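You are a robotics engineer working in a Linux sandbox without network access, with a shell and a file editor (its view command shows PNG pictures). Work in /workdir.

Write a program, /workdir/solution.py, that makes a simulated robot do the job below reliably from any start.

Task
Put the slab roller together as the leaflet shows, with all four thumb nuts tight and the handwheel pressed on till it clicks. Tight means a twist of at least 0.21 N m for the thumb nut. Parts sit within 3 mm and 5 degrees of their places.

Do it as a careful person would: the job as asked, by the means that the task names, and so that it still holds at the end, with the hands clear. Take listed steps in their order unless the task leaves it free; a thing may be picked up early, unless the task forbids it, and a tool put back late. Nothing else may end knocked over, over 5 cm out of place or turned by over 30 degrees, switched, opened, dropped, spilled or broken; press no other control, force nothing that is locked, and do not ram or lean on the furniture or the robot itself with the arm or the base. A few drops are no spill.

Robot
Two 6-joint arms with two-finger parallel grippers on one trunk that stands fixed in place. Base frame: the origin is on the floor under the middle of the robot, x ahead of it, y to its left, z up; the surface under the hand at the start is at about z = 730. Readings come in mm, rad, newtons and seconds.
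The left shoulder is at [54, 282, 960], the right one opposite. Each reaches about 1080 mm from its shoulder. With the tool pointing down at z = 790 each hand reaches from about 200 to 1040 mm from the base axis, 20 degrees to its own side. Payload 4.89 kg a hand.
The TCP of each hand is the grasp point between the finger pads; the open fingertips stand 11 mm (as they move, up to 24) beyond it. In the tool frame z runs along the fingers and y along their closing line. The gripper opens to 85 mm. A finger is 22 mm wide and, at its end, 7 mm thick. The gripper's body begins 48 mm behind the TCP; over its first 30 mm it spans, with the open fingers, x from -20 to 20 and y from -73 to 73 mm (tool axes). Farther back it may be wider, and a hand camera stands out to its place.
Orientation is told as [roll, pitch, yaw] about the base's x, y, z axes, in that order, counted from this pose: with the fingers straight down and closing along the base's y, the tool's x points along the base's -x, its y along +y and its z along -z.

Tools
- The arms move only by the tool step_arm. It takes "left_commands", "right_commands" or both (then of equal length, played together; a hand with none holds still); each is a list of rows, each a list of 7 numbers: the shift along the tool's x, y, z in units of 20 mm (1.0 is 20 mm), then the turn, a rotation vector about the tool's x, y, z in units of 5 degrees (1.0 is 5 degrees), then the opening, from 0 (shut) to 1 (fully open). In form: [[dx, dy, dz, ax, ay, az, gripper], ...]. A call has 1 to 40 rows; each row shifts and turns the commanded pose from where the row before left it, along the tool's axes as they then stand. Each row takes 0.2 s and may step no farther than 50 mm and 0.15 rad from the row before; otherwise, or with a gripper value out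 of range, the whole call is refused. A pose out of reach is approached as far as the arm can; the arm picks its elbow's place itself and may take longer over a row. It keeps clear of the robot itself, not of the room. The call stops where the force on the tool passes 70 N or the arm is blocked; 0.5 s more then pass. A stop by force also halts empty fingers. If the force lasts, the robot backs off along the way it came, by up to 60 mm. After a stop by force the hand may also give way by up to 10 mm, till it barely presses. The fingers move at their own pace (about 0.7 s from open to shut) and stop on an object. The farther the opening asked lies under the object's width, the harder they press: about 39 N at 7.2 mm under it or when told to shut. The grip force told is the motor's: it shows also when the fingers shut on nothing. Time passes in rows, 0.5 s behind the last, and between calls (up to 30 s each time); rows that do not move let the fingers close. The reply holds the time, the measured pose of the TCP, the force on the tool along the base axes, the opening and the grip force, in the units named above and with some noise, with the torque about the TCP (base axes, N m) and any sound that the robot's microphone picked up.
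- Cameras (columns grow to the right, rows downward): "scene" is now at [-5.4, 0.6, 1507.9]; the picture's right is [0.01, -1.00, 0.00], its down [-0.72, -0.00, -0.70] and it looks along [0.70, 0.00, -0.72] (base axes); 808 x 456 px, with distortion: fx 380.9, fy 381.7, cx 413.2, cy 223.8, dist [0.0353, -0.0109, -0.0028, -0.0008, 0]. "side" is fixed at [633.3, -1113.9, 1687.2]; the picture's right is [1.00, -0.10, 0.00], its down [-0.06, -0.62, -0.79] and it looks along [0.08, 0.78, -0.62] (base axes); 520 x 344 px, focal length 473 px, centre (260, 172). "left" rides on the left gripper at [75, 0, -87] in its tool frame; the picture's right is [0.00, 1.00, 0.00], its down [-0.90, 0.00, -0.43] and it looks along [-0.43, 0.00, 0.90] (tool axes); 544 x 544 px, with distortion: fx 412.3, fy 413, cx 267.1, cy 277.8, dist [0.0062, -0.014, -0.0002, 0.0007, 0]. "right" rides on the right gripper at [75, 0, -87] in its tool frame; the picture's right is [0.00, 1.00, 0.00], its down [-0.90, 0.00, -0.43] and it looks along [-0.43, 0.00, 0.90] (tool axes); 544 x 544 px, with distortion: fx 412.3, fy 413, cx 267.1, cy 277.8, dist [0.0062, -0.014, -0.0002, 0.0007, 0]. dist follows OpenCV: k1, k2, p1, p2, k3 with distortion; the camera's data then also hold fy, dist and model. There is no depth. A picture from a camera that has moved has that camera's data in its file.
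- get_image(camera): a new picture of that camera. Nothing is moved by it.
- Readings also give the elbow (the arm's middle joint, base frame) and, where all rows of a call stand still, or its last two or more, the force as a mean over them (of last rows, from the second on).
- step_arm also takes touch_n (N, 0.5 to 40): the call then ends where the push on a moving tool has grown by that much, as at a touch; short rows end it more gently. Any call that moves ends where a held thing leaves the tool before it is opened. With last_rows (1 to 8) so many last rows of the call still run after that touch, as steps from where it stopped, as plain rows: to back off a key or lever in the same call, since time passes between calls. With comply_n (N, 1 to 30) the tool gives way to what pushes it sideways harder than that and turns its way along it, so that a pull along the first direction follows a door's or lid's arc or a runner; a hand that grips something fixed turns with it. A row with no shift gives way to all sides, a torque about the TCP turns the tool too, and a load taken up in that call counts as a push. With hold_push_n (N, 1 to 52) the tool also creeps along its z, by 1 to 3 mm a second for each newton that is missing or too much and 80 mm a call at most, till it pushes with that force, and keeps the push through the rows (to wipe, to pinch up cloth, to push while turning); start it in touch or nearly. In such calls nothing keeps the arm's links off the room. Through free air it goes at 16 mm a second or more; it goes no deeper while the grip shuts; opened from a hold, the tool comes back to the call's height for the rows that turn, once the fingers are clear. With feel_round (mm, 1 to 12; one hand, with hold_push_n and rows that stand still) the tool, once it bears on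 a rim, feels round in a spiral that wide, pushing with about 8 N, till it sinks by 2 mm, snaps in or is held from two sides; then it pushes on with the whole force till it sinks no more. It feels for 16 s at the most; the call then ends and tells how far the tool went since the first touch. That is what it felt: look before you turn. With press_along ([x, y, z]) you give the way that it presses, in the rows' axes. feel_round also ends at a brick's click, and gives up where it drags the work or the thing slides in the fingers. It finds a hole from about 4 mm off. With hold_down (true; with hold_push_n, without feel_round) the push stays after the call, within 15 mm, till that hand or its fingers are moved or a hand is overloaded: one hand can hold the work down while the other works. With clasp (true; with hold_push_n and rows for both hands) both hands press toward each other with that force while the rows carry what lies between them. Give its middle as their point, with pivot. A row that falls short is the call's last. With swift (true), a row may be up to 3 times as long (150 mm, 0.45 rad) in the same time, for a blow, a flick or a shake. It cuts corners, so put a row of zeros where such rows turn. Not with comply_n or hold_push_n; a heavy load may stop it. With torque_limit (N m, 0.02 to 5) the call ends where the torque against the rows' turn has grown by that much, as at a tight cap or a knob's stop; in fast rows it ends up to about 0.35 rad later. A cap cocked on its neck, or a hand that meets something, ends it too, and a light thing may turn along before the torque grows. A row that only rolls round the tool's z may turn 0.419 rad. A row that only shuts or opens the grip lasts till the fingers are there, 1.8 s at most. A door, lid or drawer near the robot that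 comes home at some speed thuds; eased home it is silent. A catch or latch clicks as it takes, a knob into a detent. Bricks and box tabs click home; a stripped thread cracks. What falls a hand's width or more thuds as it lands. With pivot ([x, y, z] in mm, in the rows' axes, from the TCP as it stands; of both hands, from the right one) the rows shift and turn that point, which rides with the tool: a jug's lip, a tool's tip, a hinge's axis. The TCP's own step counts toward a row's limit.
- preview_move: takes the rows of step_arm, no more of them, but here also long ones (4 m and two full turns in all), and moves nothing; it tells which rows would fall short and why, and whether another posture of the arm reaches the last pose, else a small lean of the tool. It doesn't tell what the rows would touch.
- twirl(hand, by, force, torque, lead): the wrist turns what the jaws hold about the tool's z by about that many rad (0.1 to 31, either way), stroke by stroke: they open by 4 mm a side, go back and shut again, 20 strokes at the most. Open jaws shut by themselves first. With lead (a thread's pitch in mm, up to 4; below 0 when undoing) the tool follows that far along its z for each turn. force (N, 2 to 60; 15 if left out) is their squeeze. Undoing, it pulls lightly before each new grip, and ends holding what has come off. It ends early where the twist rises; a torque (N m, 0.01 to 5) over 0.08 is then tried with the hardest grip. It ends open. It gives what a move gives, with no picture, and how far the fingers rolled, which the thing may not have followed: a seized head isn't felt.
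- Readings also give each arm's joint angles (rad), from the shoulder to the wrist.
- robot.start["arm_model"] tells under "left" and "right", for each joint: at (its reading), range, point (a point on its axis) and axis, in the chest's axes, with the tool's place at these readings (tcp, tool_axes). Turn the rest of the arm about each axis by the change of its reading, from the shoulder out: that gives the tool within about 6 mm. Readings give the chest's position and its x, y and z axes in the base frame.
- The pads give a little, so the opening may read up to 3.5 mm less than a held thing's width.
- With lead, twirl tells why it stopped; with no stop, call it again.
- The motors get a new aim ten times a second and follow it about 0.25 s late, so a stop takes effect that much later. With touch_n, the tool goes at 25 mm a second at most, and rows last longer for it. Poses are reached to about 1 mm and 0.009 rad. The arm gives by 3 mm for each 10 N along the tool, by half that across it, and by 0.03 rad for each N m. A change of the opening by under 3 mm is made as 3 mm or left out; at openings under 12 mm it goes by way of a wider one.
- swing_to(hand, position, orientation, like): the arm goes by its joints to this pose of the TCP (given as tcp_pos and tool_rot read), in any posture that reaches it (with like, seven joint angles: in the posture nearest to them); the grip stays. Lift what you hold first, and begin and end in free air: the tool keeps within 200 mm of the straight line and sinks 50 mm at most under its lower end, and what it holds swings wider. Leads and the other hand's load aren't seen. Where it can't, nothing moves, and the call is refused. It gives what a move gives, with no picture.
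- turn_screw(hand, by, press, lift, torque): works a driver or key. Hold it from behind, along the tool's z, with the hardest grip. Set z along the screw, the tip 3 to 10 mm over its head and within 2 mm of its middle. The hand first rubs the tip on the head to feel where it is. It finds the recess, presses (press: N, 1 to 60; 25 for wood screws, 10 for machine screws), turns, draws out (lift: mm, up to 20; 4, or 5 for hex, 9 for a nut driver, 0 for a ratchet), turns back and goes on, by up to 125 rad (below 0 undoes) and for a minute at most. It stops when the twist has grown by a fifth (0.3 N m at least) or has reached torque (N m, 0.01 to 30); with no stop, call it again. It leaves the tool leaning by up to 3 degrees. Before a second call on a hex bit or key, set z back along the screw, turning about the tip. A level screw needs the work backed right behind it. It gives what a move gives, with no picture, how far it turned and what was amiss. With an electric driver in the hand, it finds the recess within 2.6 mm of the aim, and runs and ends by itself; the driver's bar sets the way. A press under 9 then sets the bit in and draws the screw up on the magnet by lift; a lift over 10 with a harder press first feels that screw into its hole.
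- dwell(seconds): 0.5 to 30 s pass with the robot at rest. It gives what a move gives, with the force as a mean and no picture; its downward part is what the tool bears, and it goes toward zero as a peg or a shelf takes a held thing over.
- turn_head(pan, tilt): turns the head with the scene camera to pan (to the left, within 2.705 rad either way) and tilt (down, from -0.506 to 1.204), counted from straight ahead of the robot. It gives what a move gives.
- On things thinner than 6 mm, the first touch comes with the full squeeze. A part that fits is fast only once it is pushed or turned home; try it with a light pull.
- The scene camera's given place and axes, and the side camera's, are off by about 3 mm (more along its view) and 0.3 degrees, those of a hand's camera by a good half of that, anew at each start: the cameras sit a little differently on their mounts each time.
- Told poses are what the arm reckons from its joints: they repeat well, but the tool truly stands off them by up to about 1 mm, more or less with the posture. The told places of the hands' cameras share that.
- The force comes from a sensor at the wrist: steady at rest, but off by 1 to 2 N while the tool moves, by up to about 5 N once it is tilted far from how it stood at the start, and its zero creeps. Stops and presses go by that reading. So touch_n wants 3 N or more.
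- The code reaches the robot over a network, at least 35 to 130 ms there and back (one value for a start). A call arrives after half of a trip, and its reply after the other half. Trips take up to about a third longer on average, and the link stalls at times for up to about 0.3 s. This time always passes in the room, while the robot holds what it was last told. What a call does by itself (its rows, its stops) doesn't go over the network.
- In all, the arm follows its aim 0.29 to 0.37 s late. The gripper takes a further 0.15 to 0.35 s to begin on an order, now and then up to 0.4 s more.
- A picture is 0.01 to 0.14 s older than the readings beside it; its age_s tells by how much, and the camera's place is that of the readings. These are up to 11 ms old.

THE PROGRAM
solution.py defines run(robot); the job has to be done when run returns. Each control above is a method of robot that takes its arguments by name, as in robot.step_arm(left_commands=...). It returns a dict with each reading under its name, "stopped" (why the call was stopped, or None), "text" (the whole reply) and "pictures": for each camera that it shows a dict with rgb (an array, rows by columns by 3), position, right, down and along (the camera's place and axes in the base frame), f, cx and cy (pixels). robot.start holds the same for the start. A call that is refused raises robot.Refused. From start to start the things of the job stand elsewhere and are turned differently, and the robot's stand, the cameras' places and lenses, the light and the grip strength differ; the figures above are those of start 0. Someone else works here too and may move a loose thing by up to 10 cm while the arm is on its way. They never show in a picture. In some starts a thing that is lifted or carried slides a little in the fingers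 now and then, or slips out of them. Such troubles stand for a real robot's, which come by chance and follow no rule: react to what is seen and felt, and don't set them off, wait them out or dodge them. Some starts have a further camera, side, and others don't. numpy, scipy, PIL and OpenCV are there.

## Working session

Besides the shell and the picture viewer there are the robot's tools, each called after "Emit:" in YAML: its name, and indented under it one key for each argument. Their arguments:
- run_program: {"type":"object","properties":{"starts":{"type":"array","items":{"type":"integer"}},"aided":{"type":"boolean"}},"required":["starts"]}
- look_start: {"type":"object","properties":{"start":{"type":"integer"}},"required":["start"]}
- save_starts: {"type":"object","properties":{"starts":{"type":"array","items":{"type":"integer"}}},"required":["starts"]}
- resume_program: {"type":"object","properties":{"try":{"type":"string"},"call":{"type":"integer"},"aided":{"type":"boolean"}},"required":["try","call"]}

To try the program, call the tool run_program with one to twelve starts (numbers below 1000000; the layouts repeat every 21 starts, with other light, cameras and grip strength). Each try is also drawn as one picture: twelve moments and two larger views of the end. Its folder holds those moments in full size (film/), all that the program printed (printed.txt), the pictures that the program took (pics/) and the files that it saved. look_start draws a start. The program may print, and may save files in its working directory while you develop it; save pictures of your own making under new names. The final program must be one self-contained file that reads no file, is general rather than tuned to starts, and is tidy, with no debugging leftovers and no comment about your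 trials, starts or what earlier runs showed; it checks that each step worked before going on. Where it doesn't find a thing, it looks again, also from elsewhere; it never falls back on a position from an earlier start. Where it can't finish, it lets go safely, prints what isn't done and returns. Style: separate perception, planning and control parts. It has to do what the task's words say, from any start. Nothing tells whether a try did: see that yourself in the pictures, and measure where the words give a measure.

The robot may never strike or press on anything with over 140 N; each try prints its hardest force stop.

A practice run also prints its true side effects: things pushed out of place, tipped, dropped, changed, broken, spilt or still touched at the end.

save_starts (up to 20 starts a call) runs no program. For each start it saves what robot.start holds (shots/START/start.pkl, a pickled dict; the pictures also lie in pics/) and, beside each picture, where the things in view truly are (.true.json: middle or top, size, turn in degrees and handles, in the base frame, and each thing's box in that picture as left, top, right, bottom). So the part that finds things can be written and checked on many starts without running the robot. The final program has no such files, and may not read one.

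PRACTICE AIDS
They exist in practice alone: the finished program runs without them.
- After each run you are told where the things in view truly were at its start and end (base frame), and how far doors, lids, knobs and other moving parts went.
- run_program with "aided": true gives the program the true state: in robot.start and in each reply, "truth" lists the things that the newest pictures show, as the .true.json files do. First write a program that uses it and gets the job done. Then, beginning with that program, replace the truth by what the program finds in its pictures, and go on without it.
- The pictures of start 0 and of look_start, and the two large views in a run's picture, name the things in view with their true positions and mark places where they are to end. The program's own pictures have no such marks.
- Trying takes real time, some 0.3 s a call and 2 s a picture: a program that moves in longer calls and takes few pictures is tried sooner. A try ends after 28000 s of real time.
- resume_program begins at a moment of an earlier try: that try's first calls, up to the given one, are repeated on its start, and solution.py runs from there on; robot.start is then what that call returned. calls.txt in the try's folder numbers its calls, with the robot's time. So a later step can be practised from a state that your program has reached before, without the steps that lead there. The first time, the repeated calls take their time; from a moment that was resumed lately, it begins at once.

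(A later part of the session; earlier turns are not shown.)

```bash
cd /workdir; cat src/c_perception.py | tail -n +301
```

```text
def calibrate(views, rough):
    """Learn how a hand's camera sits on its mount; gives the base's pose as that camera sees it."""
    mount = views[0].lens.mount = find_mount(views)
    starts = [shifted(rough, (*shift, 0)) for shift in itertools.product((0, -7, 7), repeat=2)] + [find_base(views)]
    score, base, views[0].lens.mount = max((fit_mount(views, start, mount) for start in starts if start is not None),
                                           key=lambda option: option[0])
    note("calibrated", round(score), mount[:3, 3], offset_from(views[0].lens.mount, np.eye(4)) * (1, 1, 1, 57, 57, 57))
    return base


def sight_held(view, kind, held, others):
    """A part's pose in the tool's frame, where it may have slid or turned between the pads since it was at held."""
    def fit(start):
        T, share = fit_pose([view], kind.shape, view.tool @ start, others, IN_HAND, (14, 8, 4, 2), view.tool[:3, :3])
        return share, inverse(view.tool) @ T

    share, best = fit(held)
    note("in hand", kind.name, round(share, 2), offset_from(best, held) * (1, 1, 1, 57, 57, 57))
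    if share < 0.6 or gap(best, held)[0] > 1.5 or gap(best, held)[1] > 2 * DEGREE:
        starts = [best] + [pose(shift) @ held for shift in (7 * X, -7 * X, 5 * Z)]
        starts += [pose(R=turn(Y * angle * DEGREE)) @ held for angle in (-18, -8, 8, 18)]
        other_share, other = max(map(fit, starts), key=lambda option: option[0])
        share, best = fit(other if other_share > share + 0.05 else best)
        note("in hand again", round(share, 2), offset_from(best, held) * (1, 1, 1, 57, 57, 57))
    return best if share > 0.4 else held


class Stencil:
    """One colour in several views, without the pixels that known things cover."""

    def __init__(self, views, colour, known):
        self.maps = {}
        for view in views:
            free = ~view.cover(known + view.blinds)
            free[[0, -1]], free[:, [0, -1]] = False, False
            self.maps[view] = (free * (view.colour(colour) + 1j)).astype(np.complex64)

    def share(self, points):
        """The mean colour at each set of points, less where few of them show."""
        total = sum(view.read(values, points).mean(-1) for view, values in self.maps.items())
        return total.real / (total.imag + 0.1)

    def scorer(self, kind, near):
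        """A function that tells how well a part at poses near one fills the colour and ends with it."""
        inside, outside = probes(kind)
        around = {}
        for view in best_views(self.maps, near[:3, 3]):
            eye = apply(inverse(near), view.T[:3, 3])
            around[view] = outside[~kind.shape.hides(eye, 2 * outside - eye, 2.5)][:48]

        def score(places, turns):
            within = without = 0
            for view, points in around.items():
                seen = view.read(self.maps[view], places[:, None] + np.vstack([inside, points]) @ turns.swapaxes(1, 2))
                within, without = within + seen[:, :len(inside)].mean(1), without + seen[:, len(inside):].mean(1)
            return within.real / (within.imag + 0.1) - 0.8 * (without.real + 0.04) / (without.imag + 0.1)

        return score


def best_views(views, point):
    """The few views that show a place from nearest."""
    showing = [view for view in views if view.shows(point, -20)] or list(views)[:1]
    return sorted(showing, key=lambda view: np.linalg.norm(view.T[:3, 3] - point))[:3]


def spread_out(points, count):
    """So many of the points, each as far as can be from those before it."""
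    chosen, distance = [], np.linalg.norm(points, axis=1)
    for _ in range(count):
        chosen.append(points[distance.argmax()])
        away = np.linalg.norm(points - chosen[-1], axis=1)
        distance = np.minimum(distance, away) if len(chosen) > 1 else away
    return np.array(chosen)


@functools.lru_cache(None)
def probes(kind):
    """Points just within a part's coloured body and points a little outside of it."""
    body = Shape()
    body.boxes, body.rods = kind.shape.boxes[:1], kind.shape.rods if kind is WHEEL else kind.shape.rods[:1]
    if body.boxes:
        body.rods = []
    skin, rim = body.skin(8.0), 4.5
    points = np.random.default_rng(0).uniform(skin.min(0) - 2 * rim, skin.max(0) + 2 * rim, (20000, 3))
    depth = body.distance(points)
    return (spread_out(points[(depth < -1.0) & (depth > -4.0)], 56),
            spread_out(points[(depth > rim) & (depth < 1.5 * rim)], 160))


def search(stencil, kind, spots, rests):
    """Poses, the likeliest first, at which a part that rests on one of the spots (a grid) fits the colour."""
    step = np.linalg.norm(spots[1, 0, :2] - spots[0, 0, :2])
    along, radius, found = heading(spots[1, 0] - spots[0, 0]), int(kind.reach / step) + 5, []
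    for rest in rests:
        middles = spots + Z * kind.height(rest)
        colour = stencil.share(middles[:, :, None]).astype(np.float32)
        upright = kind.spin is not None and abs(rest[2, kind.spin]) > 0.99
        yaws = [0.0] if upright else np.arange(0, math.pi, np.clip(7.0 / kind.reach, 0.09, 0.5))
        scores = []
        for yaw in yaws:
            inside = np.zeros((2 * radius + 1,) * 2, np.uint8)
            cells = (probes(kind)[0] @ (turn(Z * yaw) @ rest).T)[:, 1::-1] / step + radius
            cv2.fillConvexPoly(inside, cv2.convexHull(cells.round().astype(np.int32)), 1)
            outside = cv2.dilate(inside, disc(4)) - cv2.dilate(inside, disc(2))
            scores.append(cv2.filter2D(colour, -1, inside / inside.sum() - 0.7 * outside / outside.sum(),
                                       borderType=cv2.BORDER_CONSTANT))
        best, which = np.max(scores, 0), np.argmax(scores, 0)
        for cell in zip(*np.nonzero((best > 0.2) & (best == cv2.dilate(best, disc(3))))):
            found.append((best[cell], pose(middles[cell], turn(Z * (along + yaws[which[cell]])) @ rest)))
    return [T for _, T in sorted(found, key=lambda option: -option[0])]


def shake(score, T, leeway, axes=np.eye(3)):
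    """The best score of the poses within a leeway, and that pose."""
    random, spread, mean = np.random.default_rng(0), leeway.copy(), np.zeros(6)
    for _ in range(7):
        steps = random.normal(mean, spread, (160, 6))
        turns = Rotation.from_rotvec(steps[:, 3:] @ axes.T).as_matrix() @ T[:3, :3]
        scores = score(T[:3, 3] + steps[:, :3] @ axes.T, turns)
        best = steps[np.argsort(0.002 * ((steps / leeway) ** 2).sum(1) - scores)[:16]]
        mean, spread = best.mean(0), 0.7 * best.std(0) + 0.3 * spread
    return np.median(scores), nudged(T, np.r_[axes @ mean[:3], axes @ mean[3:]])


def either_way_round(views, kind, T, others, fit):
    """The score and pose that fit(start) gives for T or, if that explains more edges, for T turned round or over."""
    starts = [T]
    for flip in half_turns(Z, X)[1:]:
        if all(gap(kind.nearest(T @ pose(R=flip), other), other)[1] > 0.1 for other in starts):
            starts.append(T @ pose(R=flip))
    options = [fit(start) for start in starts]
    return options[0] if len(options) == 1 else max(options, key=lambda option: (
        option[0] + 0.004 * support(views, kind.shape, option[1], others)[0] + 0.03 * (option is options[0])))


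def tumble(views, kind, spots, others):
    """The pose of a small round part that may be turned any way and rests on one of the spots."""
    middle, options = spots.mean(0), []
    for i in range(260):
        R = turn(Z * i * 2.39996) @ turn(Y * math.acos(1 - (i + 0.5) / 130))
        T = pose(middle + Z * kind.height(R), R)
        scores = support(views, kind.shape, T, [], 1.0, spots - middle)
        options.append((scores.max(), shifted(T, spots[scores.argmax()] - middle)))
    fitted = [fit_pose(views, kind.shape, T, others, ANYHOW * (1, 1, 0.1, 1, 1, 1), (4, 2))[0]
              for _, T in sorted(options, key=lambda option: -option[0])[:14]]
    return max(fitted, key=lambda T: support(views, kind.shape, T, others))


def grid(low, high, z, step):
    """Points over a level rectangle, by x and y."""
    x, y = np.meshgrid(*[np.arange(a, b + 1e-6, step) for a, b in zip(low, high)], indexing="ij")
    return np.stack([x, y, np.full(x.shape, z)], -1)


def disc(radius):
    return cv2.getStructuringElement(cv2.MORPH_ELLIPSE, (2 * radius + 1,) * 2)


def find_base(views):
    """The base's pose from afar, or None."""
    cells = grid((250, -700), (1150, 700), NOMINAL_TABLE + BOARD_THICK + PLATE_THICK, 3)
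    blue = (Stencil(views, "blue", []).share(cells[:, :, None]) > 0.45).astype(np.uint8)
    blue = cv2.morphologyEx(cv2.morphologyEx(blue, cv2.MORPH_CLOSE, disc(4)), cv2.MORPH_OPEN, disc(15))
    count, labels = cv2.connectedComponents(blue)
    orange = Stencil(views, "orange", [])
    strip = np.c_[np.full(20, 3 - PLATE_X), np.linspace(-100, 100, 20), np.zeros(20)]
    best, best_score = None, 0.9
    for label in range(1, count):
        middle, size, angle = cv2.minAreaRect(cells[labels == label][:, :2].astype(np.float32))
        if abs(size[0] + size[1] - 2 * (PLATE_X + PLATE_Y)) > 70:
            continue
        for quarter in range(4):
            T = pose((*middle, cells[0, 0, 2]), turn(Z * (angle * DEGREE + quarter * math.pi / 2)))
            T, share = fit_pose(views, BASE_SHAPE, T, [], RESTING * (1, 1, 2, 0.5, 0.5, 0.5), (4, 3, 2))
            score = share + orange.share(apply(T, strip)[None])[0]
            if score > best_score:
                best, best_score = T, score
    return best


def find_board(overview, views, base, others):
    """The corners of the wooden board's top in the base's frame: (low x, low y), (high x, high y)."""
    cells = grid((-260, -620), (260, 620), -PLATE_THICK, 4)
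    wood = Stencil([overview], "tan", []).share(apply(base, cells)[:, :, None]) > 0.45
    wood = cv2.morphologyEx(wood.astype(np.uint8), cv2.MORPH_OPEN, disc(1))
    wood[(np.abs(cells[..., 0]) < PLATE_X + 20) & (np.abs(cells[..., 1]) < PLATE_Y + 20)] = 1
    wood = cv2.morphologyEx(wood, cv2.MORPH_CLOSE, np.ones((1, 31), np.uint8))
    labels = cv2.connectedComponents(wood, connectivity=4)[1]
    wood = labels == labels[len(labels) // 2, labels.shape[1] // 2]
    corners = np.zeros((2, 2))
    for axis, along in enumerate((cells[:, 0, 0], cells[0, :, 1])):
        counts = wood.sum(1 - axis)
        corners[:, axis] = along[np.flatnonzero(counts > 0.35 * counts.max())[[0, -1]]]
    for end, axis in itertools.product(range(2), range(2)):
        ends = np.c_[corners, [-PLATE_THICK] * 2]
        ends[:, axis] = corners[end, axis]
        side = Shape()
        side.line(*ends)
        leeway = np.where(np.arange(6) == axis, 6.0, 1e-4)
        T, share = fit_pose(views, side, base, others, leeway, (10, 4, 2), base[:3, :3])
        if share > 0.4:
            corners[end, axis] += (inverse(base) @ T)[axis, 3]
    return corners


def find_leaflet(overview, views, base, board):
    """The pose of the leaflet that stands behind the board, or None: a busy card in plain surroundings."""
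    bright = overview.tints()[2]
    busy = ramp(cv2.GaussianBlur(np.abs(bright - cv2.GaussianBlur(bright, (0, 0), 2.5)), (0, 0), 2.5), 0.03, 0.08)

    def busy_around(T, shifts, out):
        wide, along = LEAFLET_WIDE / 2 + out, np.linspace(0.1, 0.9, 8)[:, None]
        corners = np.array([(0, -wide, -out), (0, wide, -out), (0, wide, LEAFLET_HIGH + out), (0, -wide, LEAFLET_HIGH + out)])
        rim = np.vstack([a + (b - a) * along for a, b in zip(corners, np.roll(corners, 1, 0))])
        return overview.read(busy, apply(T, rim) + shifts[:, None]).mean(1)

    spots = grid((board[1, 0] + 20, board[0, 1] + 100), board[1] + (320, 100), -PLATE_THICK - BOARD_THICK, 8)
    spots, options = apply(base, spots.reshape(-1, 3)), []
    for yaw in np.arange(-42, 43, 3) * DEGREE:
        T = pose(spots.mean(0), base[:3, :3] @ turn(Z * yaw) @ turn(Y * LEAFLET_LEAN))
        scores = busy_around(T, spots - T[:3, 3], -30) - busy_around(T, spots - T[:3, 3], 45)
        likely = np.argsort(-scores)[:300]
        scores = scores[likely] + support([overview], LEAFLET_SHAPE, T, [], 5.0, spots[likely] - T[:3, 3]) / 250
        options.append((scores.max(), pose(spots[likely[scores.argmax()]], T[:3, :3])))
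    views, leeway = [overview] + views, vec(10, 10, 0.5, 1e-4, DEGREE, 3 * DEGREE)
    fitted = [fit_pose(views, LEAFLET_SHAPE, T, [], leeway, (8, 4, 2))[0]
              for score, T in sorted(options, key=lambda option: -option[0])[:6] if score > 0.6]
    note("leaflet", round(max(option[0] for option in options), 2), [support(views, LEAFLET_SHAPE, T, [], 3.0).round() for T in fitted])
    return max(fitted, key=lambda T: support(views, LEAFLET_SHAPE, T, [], 3.0), default=None)
```

```bash
cd /workdir; cat src/d_world.py
```

```text
SURE, LIKELY, HOPELESS = 1.27, 1.0, 0.75


class Part:
    """A part of the kit.  T is None while it is missing; seat is set once it is on the machine."""

    def __init__(self, kind):
        self.kind, self.T, self.seat = kind, None, None
        self.fast, self.regrips, self.failures = False, 0, []


class World:
    """Where things are, as far as the pictures have shown."""

    def __init__(self, base, board, leaflet):
        self.base, self.site, self.board = base, base, board  # board: its corners in the frame of site
        self.fixtures = [] if leaflet is None else [(LEAFLET_SHAPE, leaflet)]
        self.parts = [Part(kind) for kind in STEPS for _ in kind.seats]

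    def things(self, *without):
        """Shapes and poses of all that is known, the base first."""
        return [(BASE_SHAPE, self.base)] + self.fixtures + [(part.kind.shape, part.T) for part in self.parts
                                                            if part.T is not None and part not in without]

    def add_stands(self):
        """Take note of the chocks and the holder in which the round parts lie at first."""
        for part in self.parts:
            if part.kind.stand is not None and part.T is not None and part.kind.rest_of(part.T) == 0:
                foot = (*part.T[:2, 3], self.ground(part.T[:3, 3]))
                self.fixtures.append((part.kind.stand, pose(foot, turn(Z * (heading(part.T[:3, 1]) - math.pi / 2)))))

    def move_base(self, T):
        T = levelled(shifted(T, Z * (self.base[2, 3] - T[2, 3])))
        for part in self.parts:
            if part.seat is not None:
                part.T = T @ inverse(self.base) @ part.T
        self.base = T

    def track_base(self, views, carried=None, hiding=()):
        """Follow the base, which may slide on the board and which each arm meets a little elsewhere."""
        others = self.things(carried)[1:] + list(hiding)
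        T, share = fit_pose(views, BASE_SHAPE, self.base, others, SLIDING, (8, 4, 2))
        if share < 0.55:
            wide = fit_pose(views, BASE_SHAPE, self.base, others, SLIDING * (15, 15, 1, 1, 1, 15), (24, 14, 8, 4, 2))
            T, share = wide if wide[1] > max(share + 0.2, 0.55) else (T, share)
        note("base", round(share, 2), offset_from(T, self.base) * (1, 1, 1, 57, 57, 57))
        if share > 0.45:
            self.move_base(T)
        return share > 0.45

    def loose(self, kind):
        return [part for part in self.parts if part.kind is kind and part.T is not None and part.seat is None]

    def missing(self, kind=None):
        return [part for part in self.parts if kind in (None, part.kind) and part.T is None]

    def occupant(self, seat):
        return next((part for part in self.parts if part.seat is seat), None)

    def open_steps(self):
        """The kinds and seats that are still to be done, in the leaflet's order."""
        return [(kind, seat) for kind in STEPS for seat in kind.seats
                if self.occupant(seat) is None or not self.occupant(seat).fast]

    def way_in(self, kind):
        return self.base[:3, 1] if kind is WHEEL else -Z

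    def on_plate(self, points, grow=0.0):
        return (np.abs(apply(inverse(self.base), points)[..., :2]) < vec(PLATE_X, PLATE_Y) + grow).all(-1)

    def ground(self, points, grow=0.0):
        """The height of the table, the board or the plate under each of the points."""
        q = apply(inverse(self.site), points)[..., :2]
        on_board = ((q > self.board[0] - grow) & (q < self.board[1] + grow)).all(-1)
        return self.base[2, 3] - PLATE_THICK * ~self.on_plate(points, grow) - BOARD_THICK * ~on_board

    def floating(self, kind, T, others):
        """From 0 for a part that lies on the ground to 1 for one that touches nothing."""
        skin = apply(T, kind.skin)
        high = (skin[:, 2] - self.ground(skin, -1.0)).min()
        if high > 2.5 and min(shape.distance(apply(inverse(there), skin)).min() for shape, there in others) < 1.5:
            return 0.35 * ramp(high, 2.5, 14.0)
        return ramp(abs(high), 2.5, 14.0)

    def settled(self, kind, T):
        """How a part comes to lie that is let go at T, on or just over the ground."""
        if kind.rest_of(T) is None:
            up = max((A[:3, :3] @ kind.rests[0][2] for A in kind.alike(T)), key=lambda up: up[2])
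            T = turned(T, swing(up, Z), min(apply(T, kind.skin), key=lambda point: point[2])) if up[2] > 0.55 else T
        return shifted(T, Z * (self.ground(T[:3, 3]) + kind.height(T[:3, :3]) - T[2, 3]))

    def spots(self, around=None, reach=220.0, step=4.0, grow=4.0):
        """A grid of points on the ground, on and around the board or near a place."""
        low, high = self.board[0] - (60, 90), self.board[1] + (220, 90)
        if around is not None:
            middle = apply(inverse(self.site), around)[:2]
            low, high = middle - reach, middle + reach
        spots = apply(self.site, grid(low, high, 0, step))
        spots[..., 2] = self.ground(spots, grow)
        return spots

    def crowded(self, kind, T, others):
        """Whether a part there would be within something else."""
        inner = apply(T, probes(kind)[0])
        return any((shape.distance(apply(inverse(there), inner)) < -1.5).mean() > 0.08 for shape, there in others)

    def rate(self, stencil, kind, T, others, leeway, radii=(7, 4, 2)):
        """Fit a part near T; gives a score up to 1.6 and the pose."""
        T, share = fit_pose(best_views(stencil.maps, T[:3, 3]), kind.shape, T, others, leeway, radii)
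        colour = stencil.scorer(kind, T)(T[None, :3, 3], T[None, :3, :3])[0] / (0.5 if kind is NUT else 0.65)
        return share + 0.6 * min(colour, 1) - 0.4 * self.floating(kind, T, others) - 0.05 * (kind.rest_of(T) != 0), T

    def judge(self, stencil, kind, T, others, leeway):
        """As rate, whichever way round the part suits best."""
        return either_way_round(best_views(stencil.maps, T[:3, 3]), kind, T, others,
                                lambda start: self.rate(stencil, kind, start, others, leeway))

    def examine(self, stencil, kind, T, others):
        """As judge, but where the fit is doubtful it also tries places and leanings nearby."""
        score, T = self.judge(stencil, kind, T, others, RESTING)
        if kind is NUT and score > HOPELESS - 0.15 and (score < SURE + 0.05 or kind.rest_of(T) != 0):
            spots = np.vstack([self.spots(T[:3, 3], 12.0, 1.5, grow).reshape(-1, 3) for grow in (-5.0, 2.0)])
            return self.rate(stencil, kind, tumble(best_views(stencil.maps, T[:3, 3]), kind, spots, others), others,
                             STEADY, (2,))
        for start in [shifted(T, sign * 9 * T[:3, np.ptp(kind.skin, axis=0).argmax()]) for sign in (0, -1, 1)]:
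            if HOPELESS < score < SURE:
                score, T = max((score, T), self.judge(stencil, kind, start, others, ANYHOW), key=lambda option: option[0])
        return score, T

    def stencil(self, views, kind, others):
        like_base = kind.colour in ("blue", "orange")
        return Stencil(views, kind.colour, [(shape, T) for shape, T in others if (shape is BASE_SHAPE and like_base)
                                            or (shape is not BASE_SHAPE and shape.bounds[1][2] > 5)])

    def find(self, views, kind, around=None):
        """Look for the missing parts of a kind, first in its usual way of lying."""
        missing, doubtful = self.missing(kind), []
        stencil = self.stencil(views, kind, self.things()) if missing else None
        for rests in (kind.rests[:1], kind.rests[1:]):
            for T in search(stencil, kind, self.spots(around), rests)[:4 * len(missing) + 3] if missing else ():
                others = self.things()
                if not missing or self.crowded(kind, T, others):
                    continue
                colour, T = shake(stencil.scorer(kind, T), T, RESTING * (1, 1, 0.3, 1, 1, 1))
                if colour < 0.3 or (kind is NUT and any(gap(T, other)[0] < 8 for _, other in doubtful)):
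                    continue
                score, T = self.examine(stencil, kind, T, others)
                note("find", kind.name, round(colour, 2), round(score, 2), apply(inverse(self.base), T[:3, 3]))
                if score < SURE:
                    doubtful.append((score, T))
                elif not self.crowded(kind, T, others):
                    missing.pop().T = T
        for score, T in sorted(doubtful, key=lambda option: -option[0]):
            if missing and score > LIKELY and not self.crowded(kind, T, self.things()):
                missing.pop().T = T

    def find_all(self, views, around=None):
        for kind in (GAP, CAP, WHEEL, DRIVEN, GUARD, PLAIN, FEED, LOWER, NUT):
            self.find(views, kind, around)

    def review(self, views):
        """Forget the loose parts that the views would show if they were still there."""
        for part in self.parts:
            if part.T is not None and part.seat is None:
                others, points = self.things(part), apply(part.T, probes(part.kind)[0])
                showing = [view for view in views if view.sees(points, others).mean() > 0.7]
                if showing:
                    score, T = self.examine(self.stencil(showing, part.kind, others), part.kind, part.T, others)
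                    note("review", part.kind.name, round(score, 2), round(gap(T, part.T)[0], 1))
                    part.T = T if score > LIKELY else None

    def sight_at_seat(self, views, part, seat, backs):
        """A part's pose in its seat or one of backs mm before it, or None if the views don't show it there."""
        kind, others, stencil = part.kind, self.things(part), Stencil(views, part.kind.colour, [])
        options = []
        for back in backs:
            start = shifted(self.base @ seat, -self.way_in(kind) * back)
            share, T = either_way_round(views, kind, start, others, lambda start: fit_pose(
                views, kind.shape, start, others, ANYHOW / 4, (7, 4, 2))[::-1])
            inner = apply(T, probes(kind)[0])
            inner = inner[np.any([view.sees(inner, others) for view in views], 0)]
            colour = stencil.share(inner[None])[0] if len(inner) > 8 else 0.0
            note("at seat", kind.name, back, round(share, 2), round(colour, 2), offset_from(T, self.base @ seat) * (1, 1, 1, 57, 57, 57))
            if share > 0.5 and colour > 0.3:
                options.append((share - back / 1000, T))
        return max(options, key=lambda option: option[0])[1] if options else None

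    def sits(self, kind, T, seat, proud):
        """Whether a part at T is in a seat, standing out of it by proud at the most."""
        place = self.base @ seat
        offset = offset_from(kind.nearest(T, place), place)
        out = -offset[:3] @ self.way_in(kind)
        return (np.linalg.norm(offset[:3] + out * self.way_in(kind)) < 2.7 and -4 < out < proud + (4.5 if proud else 2.7)
                and np.linalg.norm(offset[3:]) < (10 if proud else 5) * DEGREE)

    def place(self, part, T, seat):
        """Note where a part was seen, and whether that is in a seat."""
        kind, part.T = part.kind, T
        if T is None or not self.sits(kind, T, seat, kind.proud):
            part.seat, part.fast = None, False
        else:
            out = np.clip((self.base @ seat - T)[:3, 3] @ self.way_in(kind), 0, kind.proud)
            part.T = shifted(self.base @ seat, -self.way_in(kind) * out)
            part.seat, part.fast = seat, part.fast or not kind.proud

    def update(self, views, around=None):
        """Bring the places of all things up to date; a part that fell may also have found a seat."""
        if not self.track_base(views):
            base = find_base(views)
            self.move_base(self.base if base is None else base)
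        self.review(views)
        self.find_all(views, around)
        for kind, _ in self.open_steps()[:1]:
            for seat, part in itertools.product(kind.seats, self.loose(kind) + self.missing(kind)):
                if self.occupant(seat) is None and part.seat is None:
                    self.place(part, part.T if part.T is not None else
                               self.sight_at_seat(views, part, seat, np.arange(0, kind.entry + 4, 7)), seat)
```

```bash
cd /workdir; cat src/e_planning.py
```

```text
# =====================================================================================
# Planning: which hand takes a part how, and by which way it gets there.
# =====================================================================================

MOST_LEAN = 62 * DEGREE
TIGHT, ROOMY, TRAVEL_ROOM = 1.5, 7.0, 16.0
LINK_RADIUS = 60.0
FAST, GENTLE, SLOW = 45.0, 16.0, 5.0  # mm a row

Grip = collections.namedtuple("Grip", "G width cost")  # G is the tool's pose in the part's frame
Stance = collections.namedtuple("Stance", "cost tool opening short")  # short: how far over its place a part is let go
Plan = collections.namedtuple("Plan", "cost arm part grip take put seat")
Leg = collections.namedtuple("Leg", "poses narrow")


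class Kinematics:
    """An arm's build, to tell beforehand which poses it reaches and where its links then are."""

    def __init__(self, start, side):
        model = start["arm_model"][side]
        chest = pose(start["chest position"], np.transpose(start["chest axes"]))
        moving = [i for i, (low, high) in enumerate(model["range"]) if high > low]
        points, axes = apply(chest, np.array(model["point"])[moving]), np.array(model["axis"])[moving] @ chest[:3, :3].T
        tool, across = chest @ pose(model["tcp"], np.transpose(model["tool_axes"])), axes[1]
        self.shoulder, self.hand = points[0], (tool[:3, 3] - points[4]) @ tool[:3, 2]
        wrist = tool[:3, 3] - self.hand * tool[:3, 2]
        self.aside, self.link = (wrist - points[0]) @ across, (wrist - points[3]) @ unit(np.cross(across, tool[:3, 2]))
        self.upper, self.fore = (np.linalg.norm(np.cross(points[i + 1] - points[i], across)) for i in (1, 2))
        self.roll_limit = model["range"][-1][1] - 0.08
        self.roll_zero = (math.atan2(across @ tool[:3, 0], across @ tool[:3, 1])
                          - np.sign(axes[-1] @ tool[:3, 2]) * model["at"][-1])

    def _wrist(self, T):
        wrist = T[:3, 3] - self.hand * T[:3, 2]
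        out = wrist - self.shoulder
        bearing = heading(out) - math.asin(self.aside / max(math.hypot(*out[:2]), abs(self.aside)))
        across = vec(-math.sin(bearing), math.cos(bearing), 0)
        sideways = vec(across[1] * T[2, 2], -across[0] * T[2, 2], across[0] * T[1, 2] - across[1] * T[0, 2])
        knuckle = wrist - self.link * unit(sideways)
        return wrist, knuckle, knuckle - self.aside * across, across

    def stretch(self, T):
        """How far the arm is stretched out at a pose: 1 is straight."""
        return np.linalg.norm(self._wrist(T)[2] - self.shoulder) / (self.upper + self.fore)

    def roll(self, T):
        """How far the last joint has turned the tool about its z."""
        across = self._wrist(T)[3]
        return wrap(math.atan2(across @ T[:3, 0], across @ T[:3, 1]) - self.roll_zero)

    def reaches(self, T):
        return 0.3 < self.stretch(T) < 0.991 and abs(self.roll(T)) < self.roll_limit

    def pulled_in(self, T):
        """T, or the pose that the arm still reaches on the way from there to the shoulder."""
        inward = unit((self.shoulder - T[:3, 3]) * (1, 1, 0))
        for _ in range(8):
            excess = (self.stretch(T) - 0.9915) * (self.upper + self.fore)
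            if excess < 0:
                break
            T = shifted(T, inward * (excess + 0.5))
        return T

    def links(self, T):
        """Middles of balls that cover the wrist and the near end of the forearm."""
        wrist, knuckle, end, across = self._wrist(T)
        span = min(np.linalg.norm(end - self.shoulder), self.upper + self.fore)
        bend = math.acos(np.clip((span ** 2 + self.fore ** 2 - self.upper ** 2) / (2 * span * self.fore), -1, 1))
        back = turn(across * bend) @ unit(self.shoulder - end)
        return np.array([wrist, (wrist + knuckle) / 2, knuckle, (knuckle + end) / 2, end, end + 80 * back,
                         end + 160 * back])


class Room:
    """The obstacles as they stand."""

    def __init__(self, world, *without):
        self.world, self.things = world, world.things(*without)
        rim = slab((*world.board[0], -PLATE_THICK - 0.1), (*world.board[1], -PLATE_THICK)).points
        clouds = [apply(T, shape.skin(8.0 if shape is LEAFLET_SHAPE else 4.0)) for shape, T in self.things]
        points = np.vstack(clouds + [apply(world.site, rim)])
        inner = (points[:, 2] < world.ground(points, -3.0) + 0.5)
        self.points = points[~inner].astype(np.float32)
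        self.tree = cKDTree(self.points)

    def clearance(self, shape, T, enough):
        """The distance of a shape from everything else, told up to enough."""
        corners = apply(T, shape.corners)
        nearest = min(enough, (corners[:, 2] - self.world.ground(corners)).min())
        if nearest > 0:
            low, high = corners.min(0) - enough, corners.max(0) + enough
            points = self.points[self.points[:, 2] > low[2]]
            for axis in range(2):
                points = points[(points[:, axis] > low[axis]) & (points[:, axis] < high[axis])]
            points = apply(inverse(T), points)
            points = points[((points > shape.bounds[0] - enough) & (points < shape.bounds[1] + enough)).all(1)]
            if len(points):
                nearest = min(nearest, shape.distance(points).min())
        return nearest

    def arm_clearance(self, arm, T, opening, enough):
        links = arm.kinematics.links(T)
        apart = np.minimum(self.tree.query(links, distance_upper_bound=LINK_RADIUS + enough)[0],
                           links[:, 2] - self.world.ground(links)).min() - LINK_RADIUS
        return apart if apart < 0 else min(apart, self.clearance(hand_shape(round(opening)), T, enough))

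    def in_sight(self, eye, points):
        """The share of the points that nothing hides from eye."""
        hidden = np.zeros(len(points), bool)
        for shape, T in self.things:
            hidden |= shape.hides(apply(inverse(T), eye), apply(inverse(T), points))
        return 1 - hidden.mean()

    def free_spots(self, radius):
        """Points on the board, and by how much more than a radius it is bare around each."""
        world = self.world
        spots = apply(world.site, grid(world.board[0] + radius, world.board[1] - radius, -PLATE_THICK, 15))
        spots = spots.reshape(-1, 3)
        spots = spots[world.ground(spots) < spots[:, 2] + 1]
        standing = self.points[self.points[:, 2] > spots[0, 2] + 1]
        return spots, cKDTree(standing[:, :2]).query(spots[:, :2])[0] - radius


def lean_of(T):
    return math.acos(np.clip(-T[2, 2], -1, 1))


@functools.lru_cache(None)
def grips_of(kind):
    """All ways to hold a part, the best first."""
    grips, asides = [], (0, -5, 5) if kind is NUT else (0,)
    for (point, across, width, cost), sign, step, bite, aside in itertools.product(kind.pinches, SIGNS, range(24),
                                                                                   kind.bites, asides):
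        along = turn(across * step * math.pi / 12) @ (-Z if abs(across[2]) < 0.5 else Y)
        if kind.spin is not None and (step > 0 if across[kind.spin] else sign < 0):
            continue
        R = np.c_[np.cross(sign * across, along), sign * across, along]
        G = pose(point + R @ vec(aside, 0, bite - fingertip(width)), R)
        palm = apply(inverse(G), kind.skin)
        if not ((palm[:, 2] < -44) & (np.abs(palm[:, 0]) < 23)).any() and palm[:, 2].min() > -78:
            grips.append(Grip(G, width, cost + 0.5 * kind.bites.index(bite) + abs(aside) / 6))
    return sorted(grips, key=lambda grip: grip.cost)


def upright_grip(kind):
    """The best grip from straight above on a part in its seat."""
    return next(grip for grip in grips_of(kind) if grip.G[2, 2] < -0.999)


def pressing_pose(wheel, way):
    """The tool's pose whose shut fingertips touch the back of the wheel's hub, leaning away from its rim."""
    T = tool_pose((0, 0, 0), heading(way) + math.pi, -30 * DEGREE)
    return shifted(T, apply(wheel, vec(0, -6, 0)) - apply(T, vec(11, 0, fingertip(0))))


def stance_costs(arm, tools):
    """What speaks against each tool pose before obstacles are looked at; those out of question are left out."""
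    options, tools = [], [T for T in tools if T[2, 2] < -math.cos(MOST_LEAN)]
    now = arm.kinematics.roll(arm.tcp) if tools else 0.0
    for T in tools:
        if arm.kinematics.reaches(T):
            options.append(((lean_of(T) / (30 * DEGREE)) ** 2 + float(ramp(arm.kinematics.stretch(T), 0.96, 0.99))
                            + 0.08 * abs(arm.kinematics.roll(T) - now), T))
    return sorted(options, key=lambda option: option[0])


def best_stance(room, arm, grip, options, spares, shorts, worst):
    """The best of the options at which the fingers can open and shut, if it costs less than worst."""
    best = None
    for (cost, T), short in sorted(itertools.product(options, shorts), key=lambda pair: pair[0][0] + pair[1] / 12):
        cost += short / 12
        if cost >= worst:
            break
        T = shifted(T, Z * short)
        apart = room.arm_clearance(arm, T, grip.width, ROOMY)
        for index, spare in enumerate(spares if apart > TIGHT else ()):
            opening = min(grip.width + spare, FULL_OPENING)
            least = min(apart, room.clearance(hand_shape(round(opening)), T, ROOMY))
            total = cost + 0.5 * index + 2.5 * float(ramp(least, ROOMY, TIGHT)) ** 2
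            if least > TIGHT and total < worst and (lean_of(T) < 0.1 or TIGHT < min(
                    room.clearance(hand_shape(round(opening)), shifted(T, by * 18), ROOMY) for by in (Z, -T[:3, 2]))):
                best, worst = Stance(total, T, opening, short), total
            if least >= apart:
                break
    return best


def take_options(arm, part, grip):
    tools = np.array(part.kind.alike(part.T) if part.kind.spin is not None else [part.T]) @ grip.G
    return sorted(((cost + 1.5 * sum(gap(T, failed)[0] < 7 and gap(T, failed)[1] < 0.2 for failed in part.failures), T)
                   for cost, T in stance_costs(arm, tools) if arm.kinematics.reaches(shifted(T, Z * 25))),
                  key=lambda option: option[0])


def plan_take(room, arm, grip, options, worst):
    return best_stance(room, arm, grip, options, (14, 9, 6), (0,), worst)


def best_plan(world, arms, parts, puts_of, shorts, seat, worst):
    """The cheapest way to take one of the parts and put it down at one of puts_of(arm, part, grip)."""
    best, rooms, options, puts = None, {part: Room(world, part) for part in parts}, [], {}
    for part, arm, grip in itertools.product(parts, arms, grips_of(parts[0].kind)):
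        takes = take_options(arm, part, grip)
        if takes:
            far = np.linalg.norm(part.T[:2, 3] - arm.kinematics.shoulder[:2]) / 1000
            options.append((grip.cost + far + 0.3 * arm.parked, takes, part, arm, grip))
    for cost, takes, part, arm, grip in sorted(options, key=lambda option: option[0] + option[1][0][0]):
        if cost + takes[0][0] >= worst:
            break
        key = (arm, id(grip), part if seat is None else None)
        if key not in puts:
            puts[key] = best_stance(rooms[part], arm, grip, puts_of(arm, part, grip), (8, 4), shorts,
                                    worst - cost - takes[0][0])
        take = puts[key] and plan_take(rooms[part], arm, grip, takes, worst - cost - puts[key].cost)
        if take:
            worst = cost + take.cost + puts[key].cost
            best = Plan(worst, arm, part, grip, take, puts[key], seat)
    return best


def seat_options(world, arm, kind, grip, seat):
    """The tool poses, with their costs, that bring a part into its seat."""
    tools = np.array(kind.alike(world.base @ seat)) @ grip.G
    tools = tools[tools[:, 2, 2] < -math.cos(2 * DEGREE if kind is NUT else 40 * DEGREE)]
    return [(cost, T) for cost, T in stance_costs(arm, tools)
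            if arm.kinematics.reaches(shifted(T, world.way_in(kind) * -(kind.entry + 12)))]


def plan_seating(world, arms, parts, seat):
    """A plan that takes one of the parts straight to a seat, or None."""
    return best_plan(world, arms, parts, lambda arm, part, grip: seat_options(world, arm, part.kind, grip, seat),
                     parts[0].kind.drops, seat, 10.0)


def plan_fastening(world, arms, part, tools, opening):
    """The arm and the tool pose, of those given or turned half round, with which to work on a part on the machine."""
    room, grip, options = Room(world, part), Grip(None, opening, 0), []
    tools = [T @ pose(R=R) for T in tools for R in half_turns(Z)]
    for arm in arms:
        stance = best_stance(room, arm, grip, stance_costs(arm, tools), (0,), (0,), np.inf)
        if stance is not None:
            options.append((stance.cost + 2 * arm.parked, arm, stance.tool))
    return min(options, key=lambda option: option[0])[1:] if options else None


def resting_places(world, arms, part, seat, count=5):
    """A few bare spots on the board, from which a hand that reaches the seat can take the part.

    Each comes with its cost and the direction of that hand's shoulder.
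    """
    kind, chosen = part.kind, []
    able = [arm for arm in arms if any(seat_options(world, arm, kind, grip, seat) for grip in grips_of(kind))] or arms
    spots, spare = Room(world, part).free_spots(0.8 * kind.reach + 8)
    stretches = np.array([[arm.kinematics.stretch(tool_pose(spot + Z * 100)) for arm in able] for spot in spots])
    away = np.linalg.norm(spots - part.T[:3, 3], axis=1)
    costs = away / 400 + 3 * ramp(away, 70, 40) + 1.5 * ramp(spare, 55, 0) + 8 * (spare < 0) + np.maximum(0, -spare)
    costs += 20 * np.maximum(0, stretches.min(1) - 0.94)
    for i in np.argsort(costs):
        if len(chosen) < count and all(np.linalg.norm(spots[i] - spot) > 60 for _, spot, _ in chosen):
            shoulder = able[stretches[i].argmin()].kinematics.shoulder
            chosen.append((costs[i], spots[i], unit((shoulder - spots[i]) * (1, 1, 0))))
    return chosen


def resting_options(arm, part, grip, places):
    """The tool poses, with their costs, that lay a part down, best in its usual way of lying.

    Into that it may be set down askew, so far that it still tips the right way by itself.  In
    another, the side that is to come up next should face the arm, which leans best that way.
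    """
    kind, now, options = part.kind, part.kind.rest_of(part.T), []
    for index, rest in enumerate(kind.rests[:3 if now is None else now + 1]):
        turns = np.array([T[:3, :3] for T in kind.alike(pose(R=rest))]) @ grip.G[:3, :3]
        level = turns[turns[:, 2, 2].argmin()]
        upright = swing(level[:, 2], -Z)
        next_up = [flip @ kind.rests[index - 1][2] for flip in kind.flips]
        for askew in vec(0, 20, 50)[:1 if index else 3 if kind is GUARD else 2] * DEGREE:
            tool = turn(unit(upright) * askew) @ level
            if askew > np.linalg.norm(upright) or tool[2, 2] > -math.cos(MOST_LEAN):
                continue
            cost = 1.5 * (askew > 0) + 8 * index + 2 * min(part.regrips, 3) * (index == now)
            for (place_cost, spot, to_arm), yaw in itertools.product(places, range(12)):
                R = turn(Z * yaw * math.pi / 6) @ tool @ grip.G[:3, :3].T
                averted = 1 - max(to_arm @ R @ up for up in next_up) if index else 0.0
                options += [(cost + place_cost + 3 * averted + more, T)
                            for more, T in stance_costs(arm, [pose(spot + Z * kind.height(R), R) @ grip.G])]
    return sorted(options, key=lambda option: option[0])


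def plan_resting(world, arms, parts, seat):
    """A plan that lays one of the parts down where and how it is better to take, or None."""
    places = {part: resting_places(world, arms, part, seat) for part in parts}
    return best_plan(world, arms, parts, lambda arm, part, grip: resting_options(arm, part, grip, places[part]),
                     (0, 2.5, 5), None, 32.0)


def plan_next(world, arms, kind, seat):
    """A plan that seats a part or, if that is awkward, lays it ready; one that lies on the machine goes first."""
    loose = world.loose(kind)
    for parts in ([part for part in loose if world.on_plate(part.T[:3, 3], 20)], loose):
        if parts:
            plan = plan_seating(world, arms, parts, seat)
            if plan is None or (plan.cost > 7 and not plan.part.regrips):
                plan = plan_resting(world, arms, parts, seat) or plan
            if plan is not None:
                return plan
    return None


def between(A, B, speed, roll=None):
    """Poses on the straight way to B, a row apart; roll is about how far the tool is to spin on it."""
    tip = swing(A[:3, 2], B[:3, 2])
    spin = heading(A[:3, :3].T @ turn(-tip) @ B[:3, 0])
    if roll is not None:
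        spin = roll + wrap(spin - roll)
    turning = math.hypot(spin, np.linalg.norm(tip))
    count = max(1, math.ceil(np.linalg.norm(B[:3, 3] - A[:3, 3]) / speed - 1e-6), math.ceil(turning / 0.145))
    return [pose(A[:3, 3] + s * (B[:3, 3] - A[:3, 3]), turn(tip * s) @ A[:3, :3] @ turn(Z * spin * s))
            for s in np.arange(1, count + 1) / count]


def nearest_on(poses, point):
    """The pose on a path that lies nearest to a point."""
    options = []
    for A, B in zip(poses, poses[1:]):
        way = B[:3, 3] - A[:3, 3]
        s = np.clip((point - A[:3, 3]) @ way / max(way @ way, 1e-9), 0, 1)
        options.append(nudged(A, s * offset_from(B, A)))
    return min(options, key=lambda T: np.linalg.norm(T[:3, 3] - point))


def plan_route(room, arm, start, goal, opening, load):
    """The lowest clear way to a goal, as three legs: up, across and down.

    load is the shape that the hand holds and its pose in the tool's frame, or None.
    """
    def narrowest(poses):
        least = TRAVEL_ROOM
        for T in poses:
            least = min(least, room.arm_clearance(arm, T, opening, TRAVEL_ROOM))
            if load is not None:
                least = min(least, room.clearance(load[0], T @ load[1], TRAVEL_ROOM))
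            if least < -3:
                break
        return least

    def path(corners, step, roll=None):
        return [kinematics.pulled_in(T) for A, B in zip(corners, corners[1:]) for T in between(A, B, step, roll)]

    def raised(T, level):
        return shifted(T, Z * max(0, level - T[2, 3]))

    def climb(end, level):
        """The corners of the roomiest way up from an end, straight or after a step aside, and its least gap."""
        best = [end, raised(end, level)], narrowest(path([end, raised(end, level)], 12.0))
        for step in range(8) if level > end[2, 3] + 20 else ():
            if best[1] > ROOMY:
                break
            aside = shifted(end, turn(Z * step * math.pi / 4) @ vec(12, 0, 8))
            corners = [end, aside, raised(aside, level)]
            least = narrowest(path(corners, 6.0))
            if least > best[1] + 2:
                best = corners, least
        return best

    def leg(corners, least, roll=None):
        moves = any(max(gap(corners[0], T)) > 1e-6 for T in corners)
        return Leg(path(corners, FAST if least > ROOMY else 2 * SLOW, roll) if moves else [], least <= ROOMY)

    kinematics = arm.kinematics
    roll = kinematics.roll(goal) - kinematics.roll(start)
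    low, high = sorted((start[2, 3], goal[2, 3]))
    for level in np.arange(low, max(high, room.world.base[2, 3] + 340) + 25, 25):
        tops = [raised(start, level), raised(goal, level)]
        if all(narrowest([T]) > TRAVEL_ROOM - 0.1 for T in [kinematics.pulled_in(tops[0])] + path(tops, 24.0, roll)):
            break
    (up, up_gap), (down, down_gap) = climb(start, level), climb(goal, level)
    across = [up[-1], down[-1]]
    return leg(up, up_gap), leg(across, narrowest(path(across, 24.0, roll)), roll), leg(down[::-1], down_gap)


def look_pose(target, yaw, distance, lean=0.0):
    """The tool's pose whose camera has the target in the middle of its picture."""
    T = tool_pose((0, 0, 0), yaw, lean)
    return shifted(T, target - apply(T @ HAND_CAMERA, Z * distance))


def plan_look(room, arm, points, wanted, opening=FULL_OPENING, unlike=()):
    """A pose like the wanted one, in reach and in the clear, from which the camera sees the points, or None.

    Its line of sight differs from those of the poses in unlike.
    """
    target = points.mean(0)
    distance = np.linalg.norm(apply(wanted, HAND_CAMERA[:3, 3]) - target)
    options = [wanted] + [look_pose(target, yaw * math.pi / 6, distance + more, lean * DEGREE)
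                          for yaw in range(12) for lean in (-35, -18, 0, 18) for more in (0, 50, 110)]
    best, worst = None, np.inf
    for cost, T in sorted(((gap(T, wanted)[0] / 150 + gap(T, wanted)[1], T) for T in options), key=lambda o: o[0]):
        if cost >= worst:
            break
        sight = unit(apply(T, HAND_CAMERA[:3, 3]) - target)
        if (arm.kinematics.reaches(T) and room.arm_clearance(arm, T, opening, TRAVEL_ROOM) > (ROOMY if T is wanted else 15)
                and all(sight @ unit(apply(other, HAND_CAMERA[:3, 3]) - target) < 0.88 for other in unlike)):
            cost += 8 * max(0, 0.8 - room.in_sight(apply(T, HAND_CAMERA[:3, 3]), points))
            if cost < worst:
                best, worst = T, cost
    return best
```

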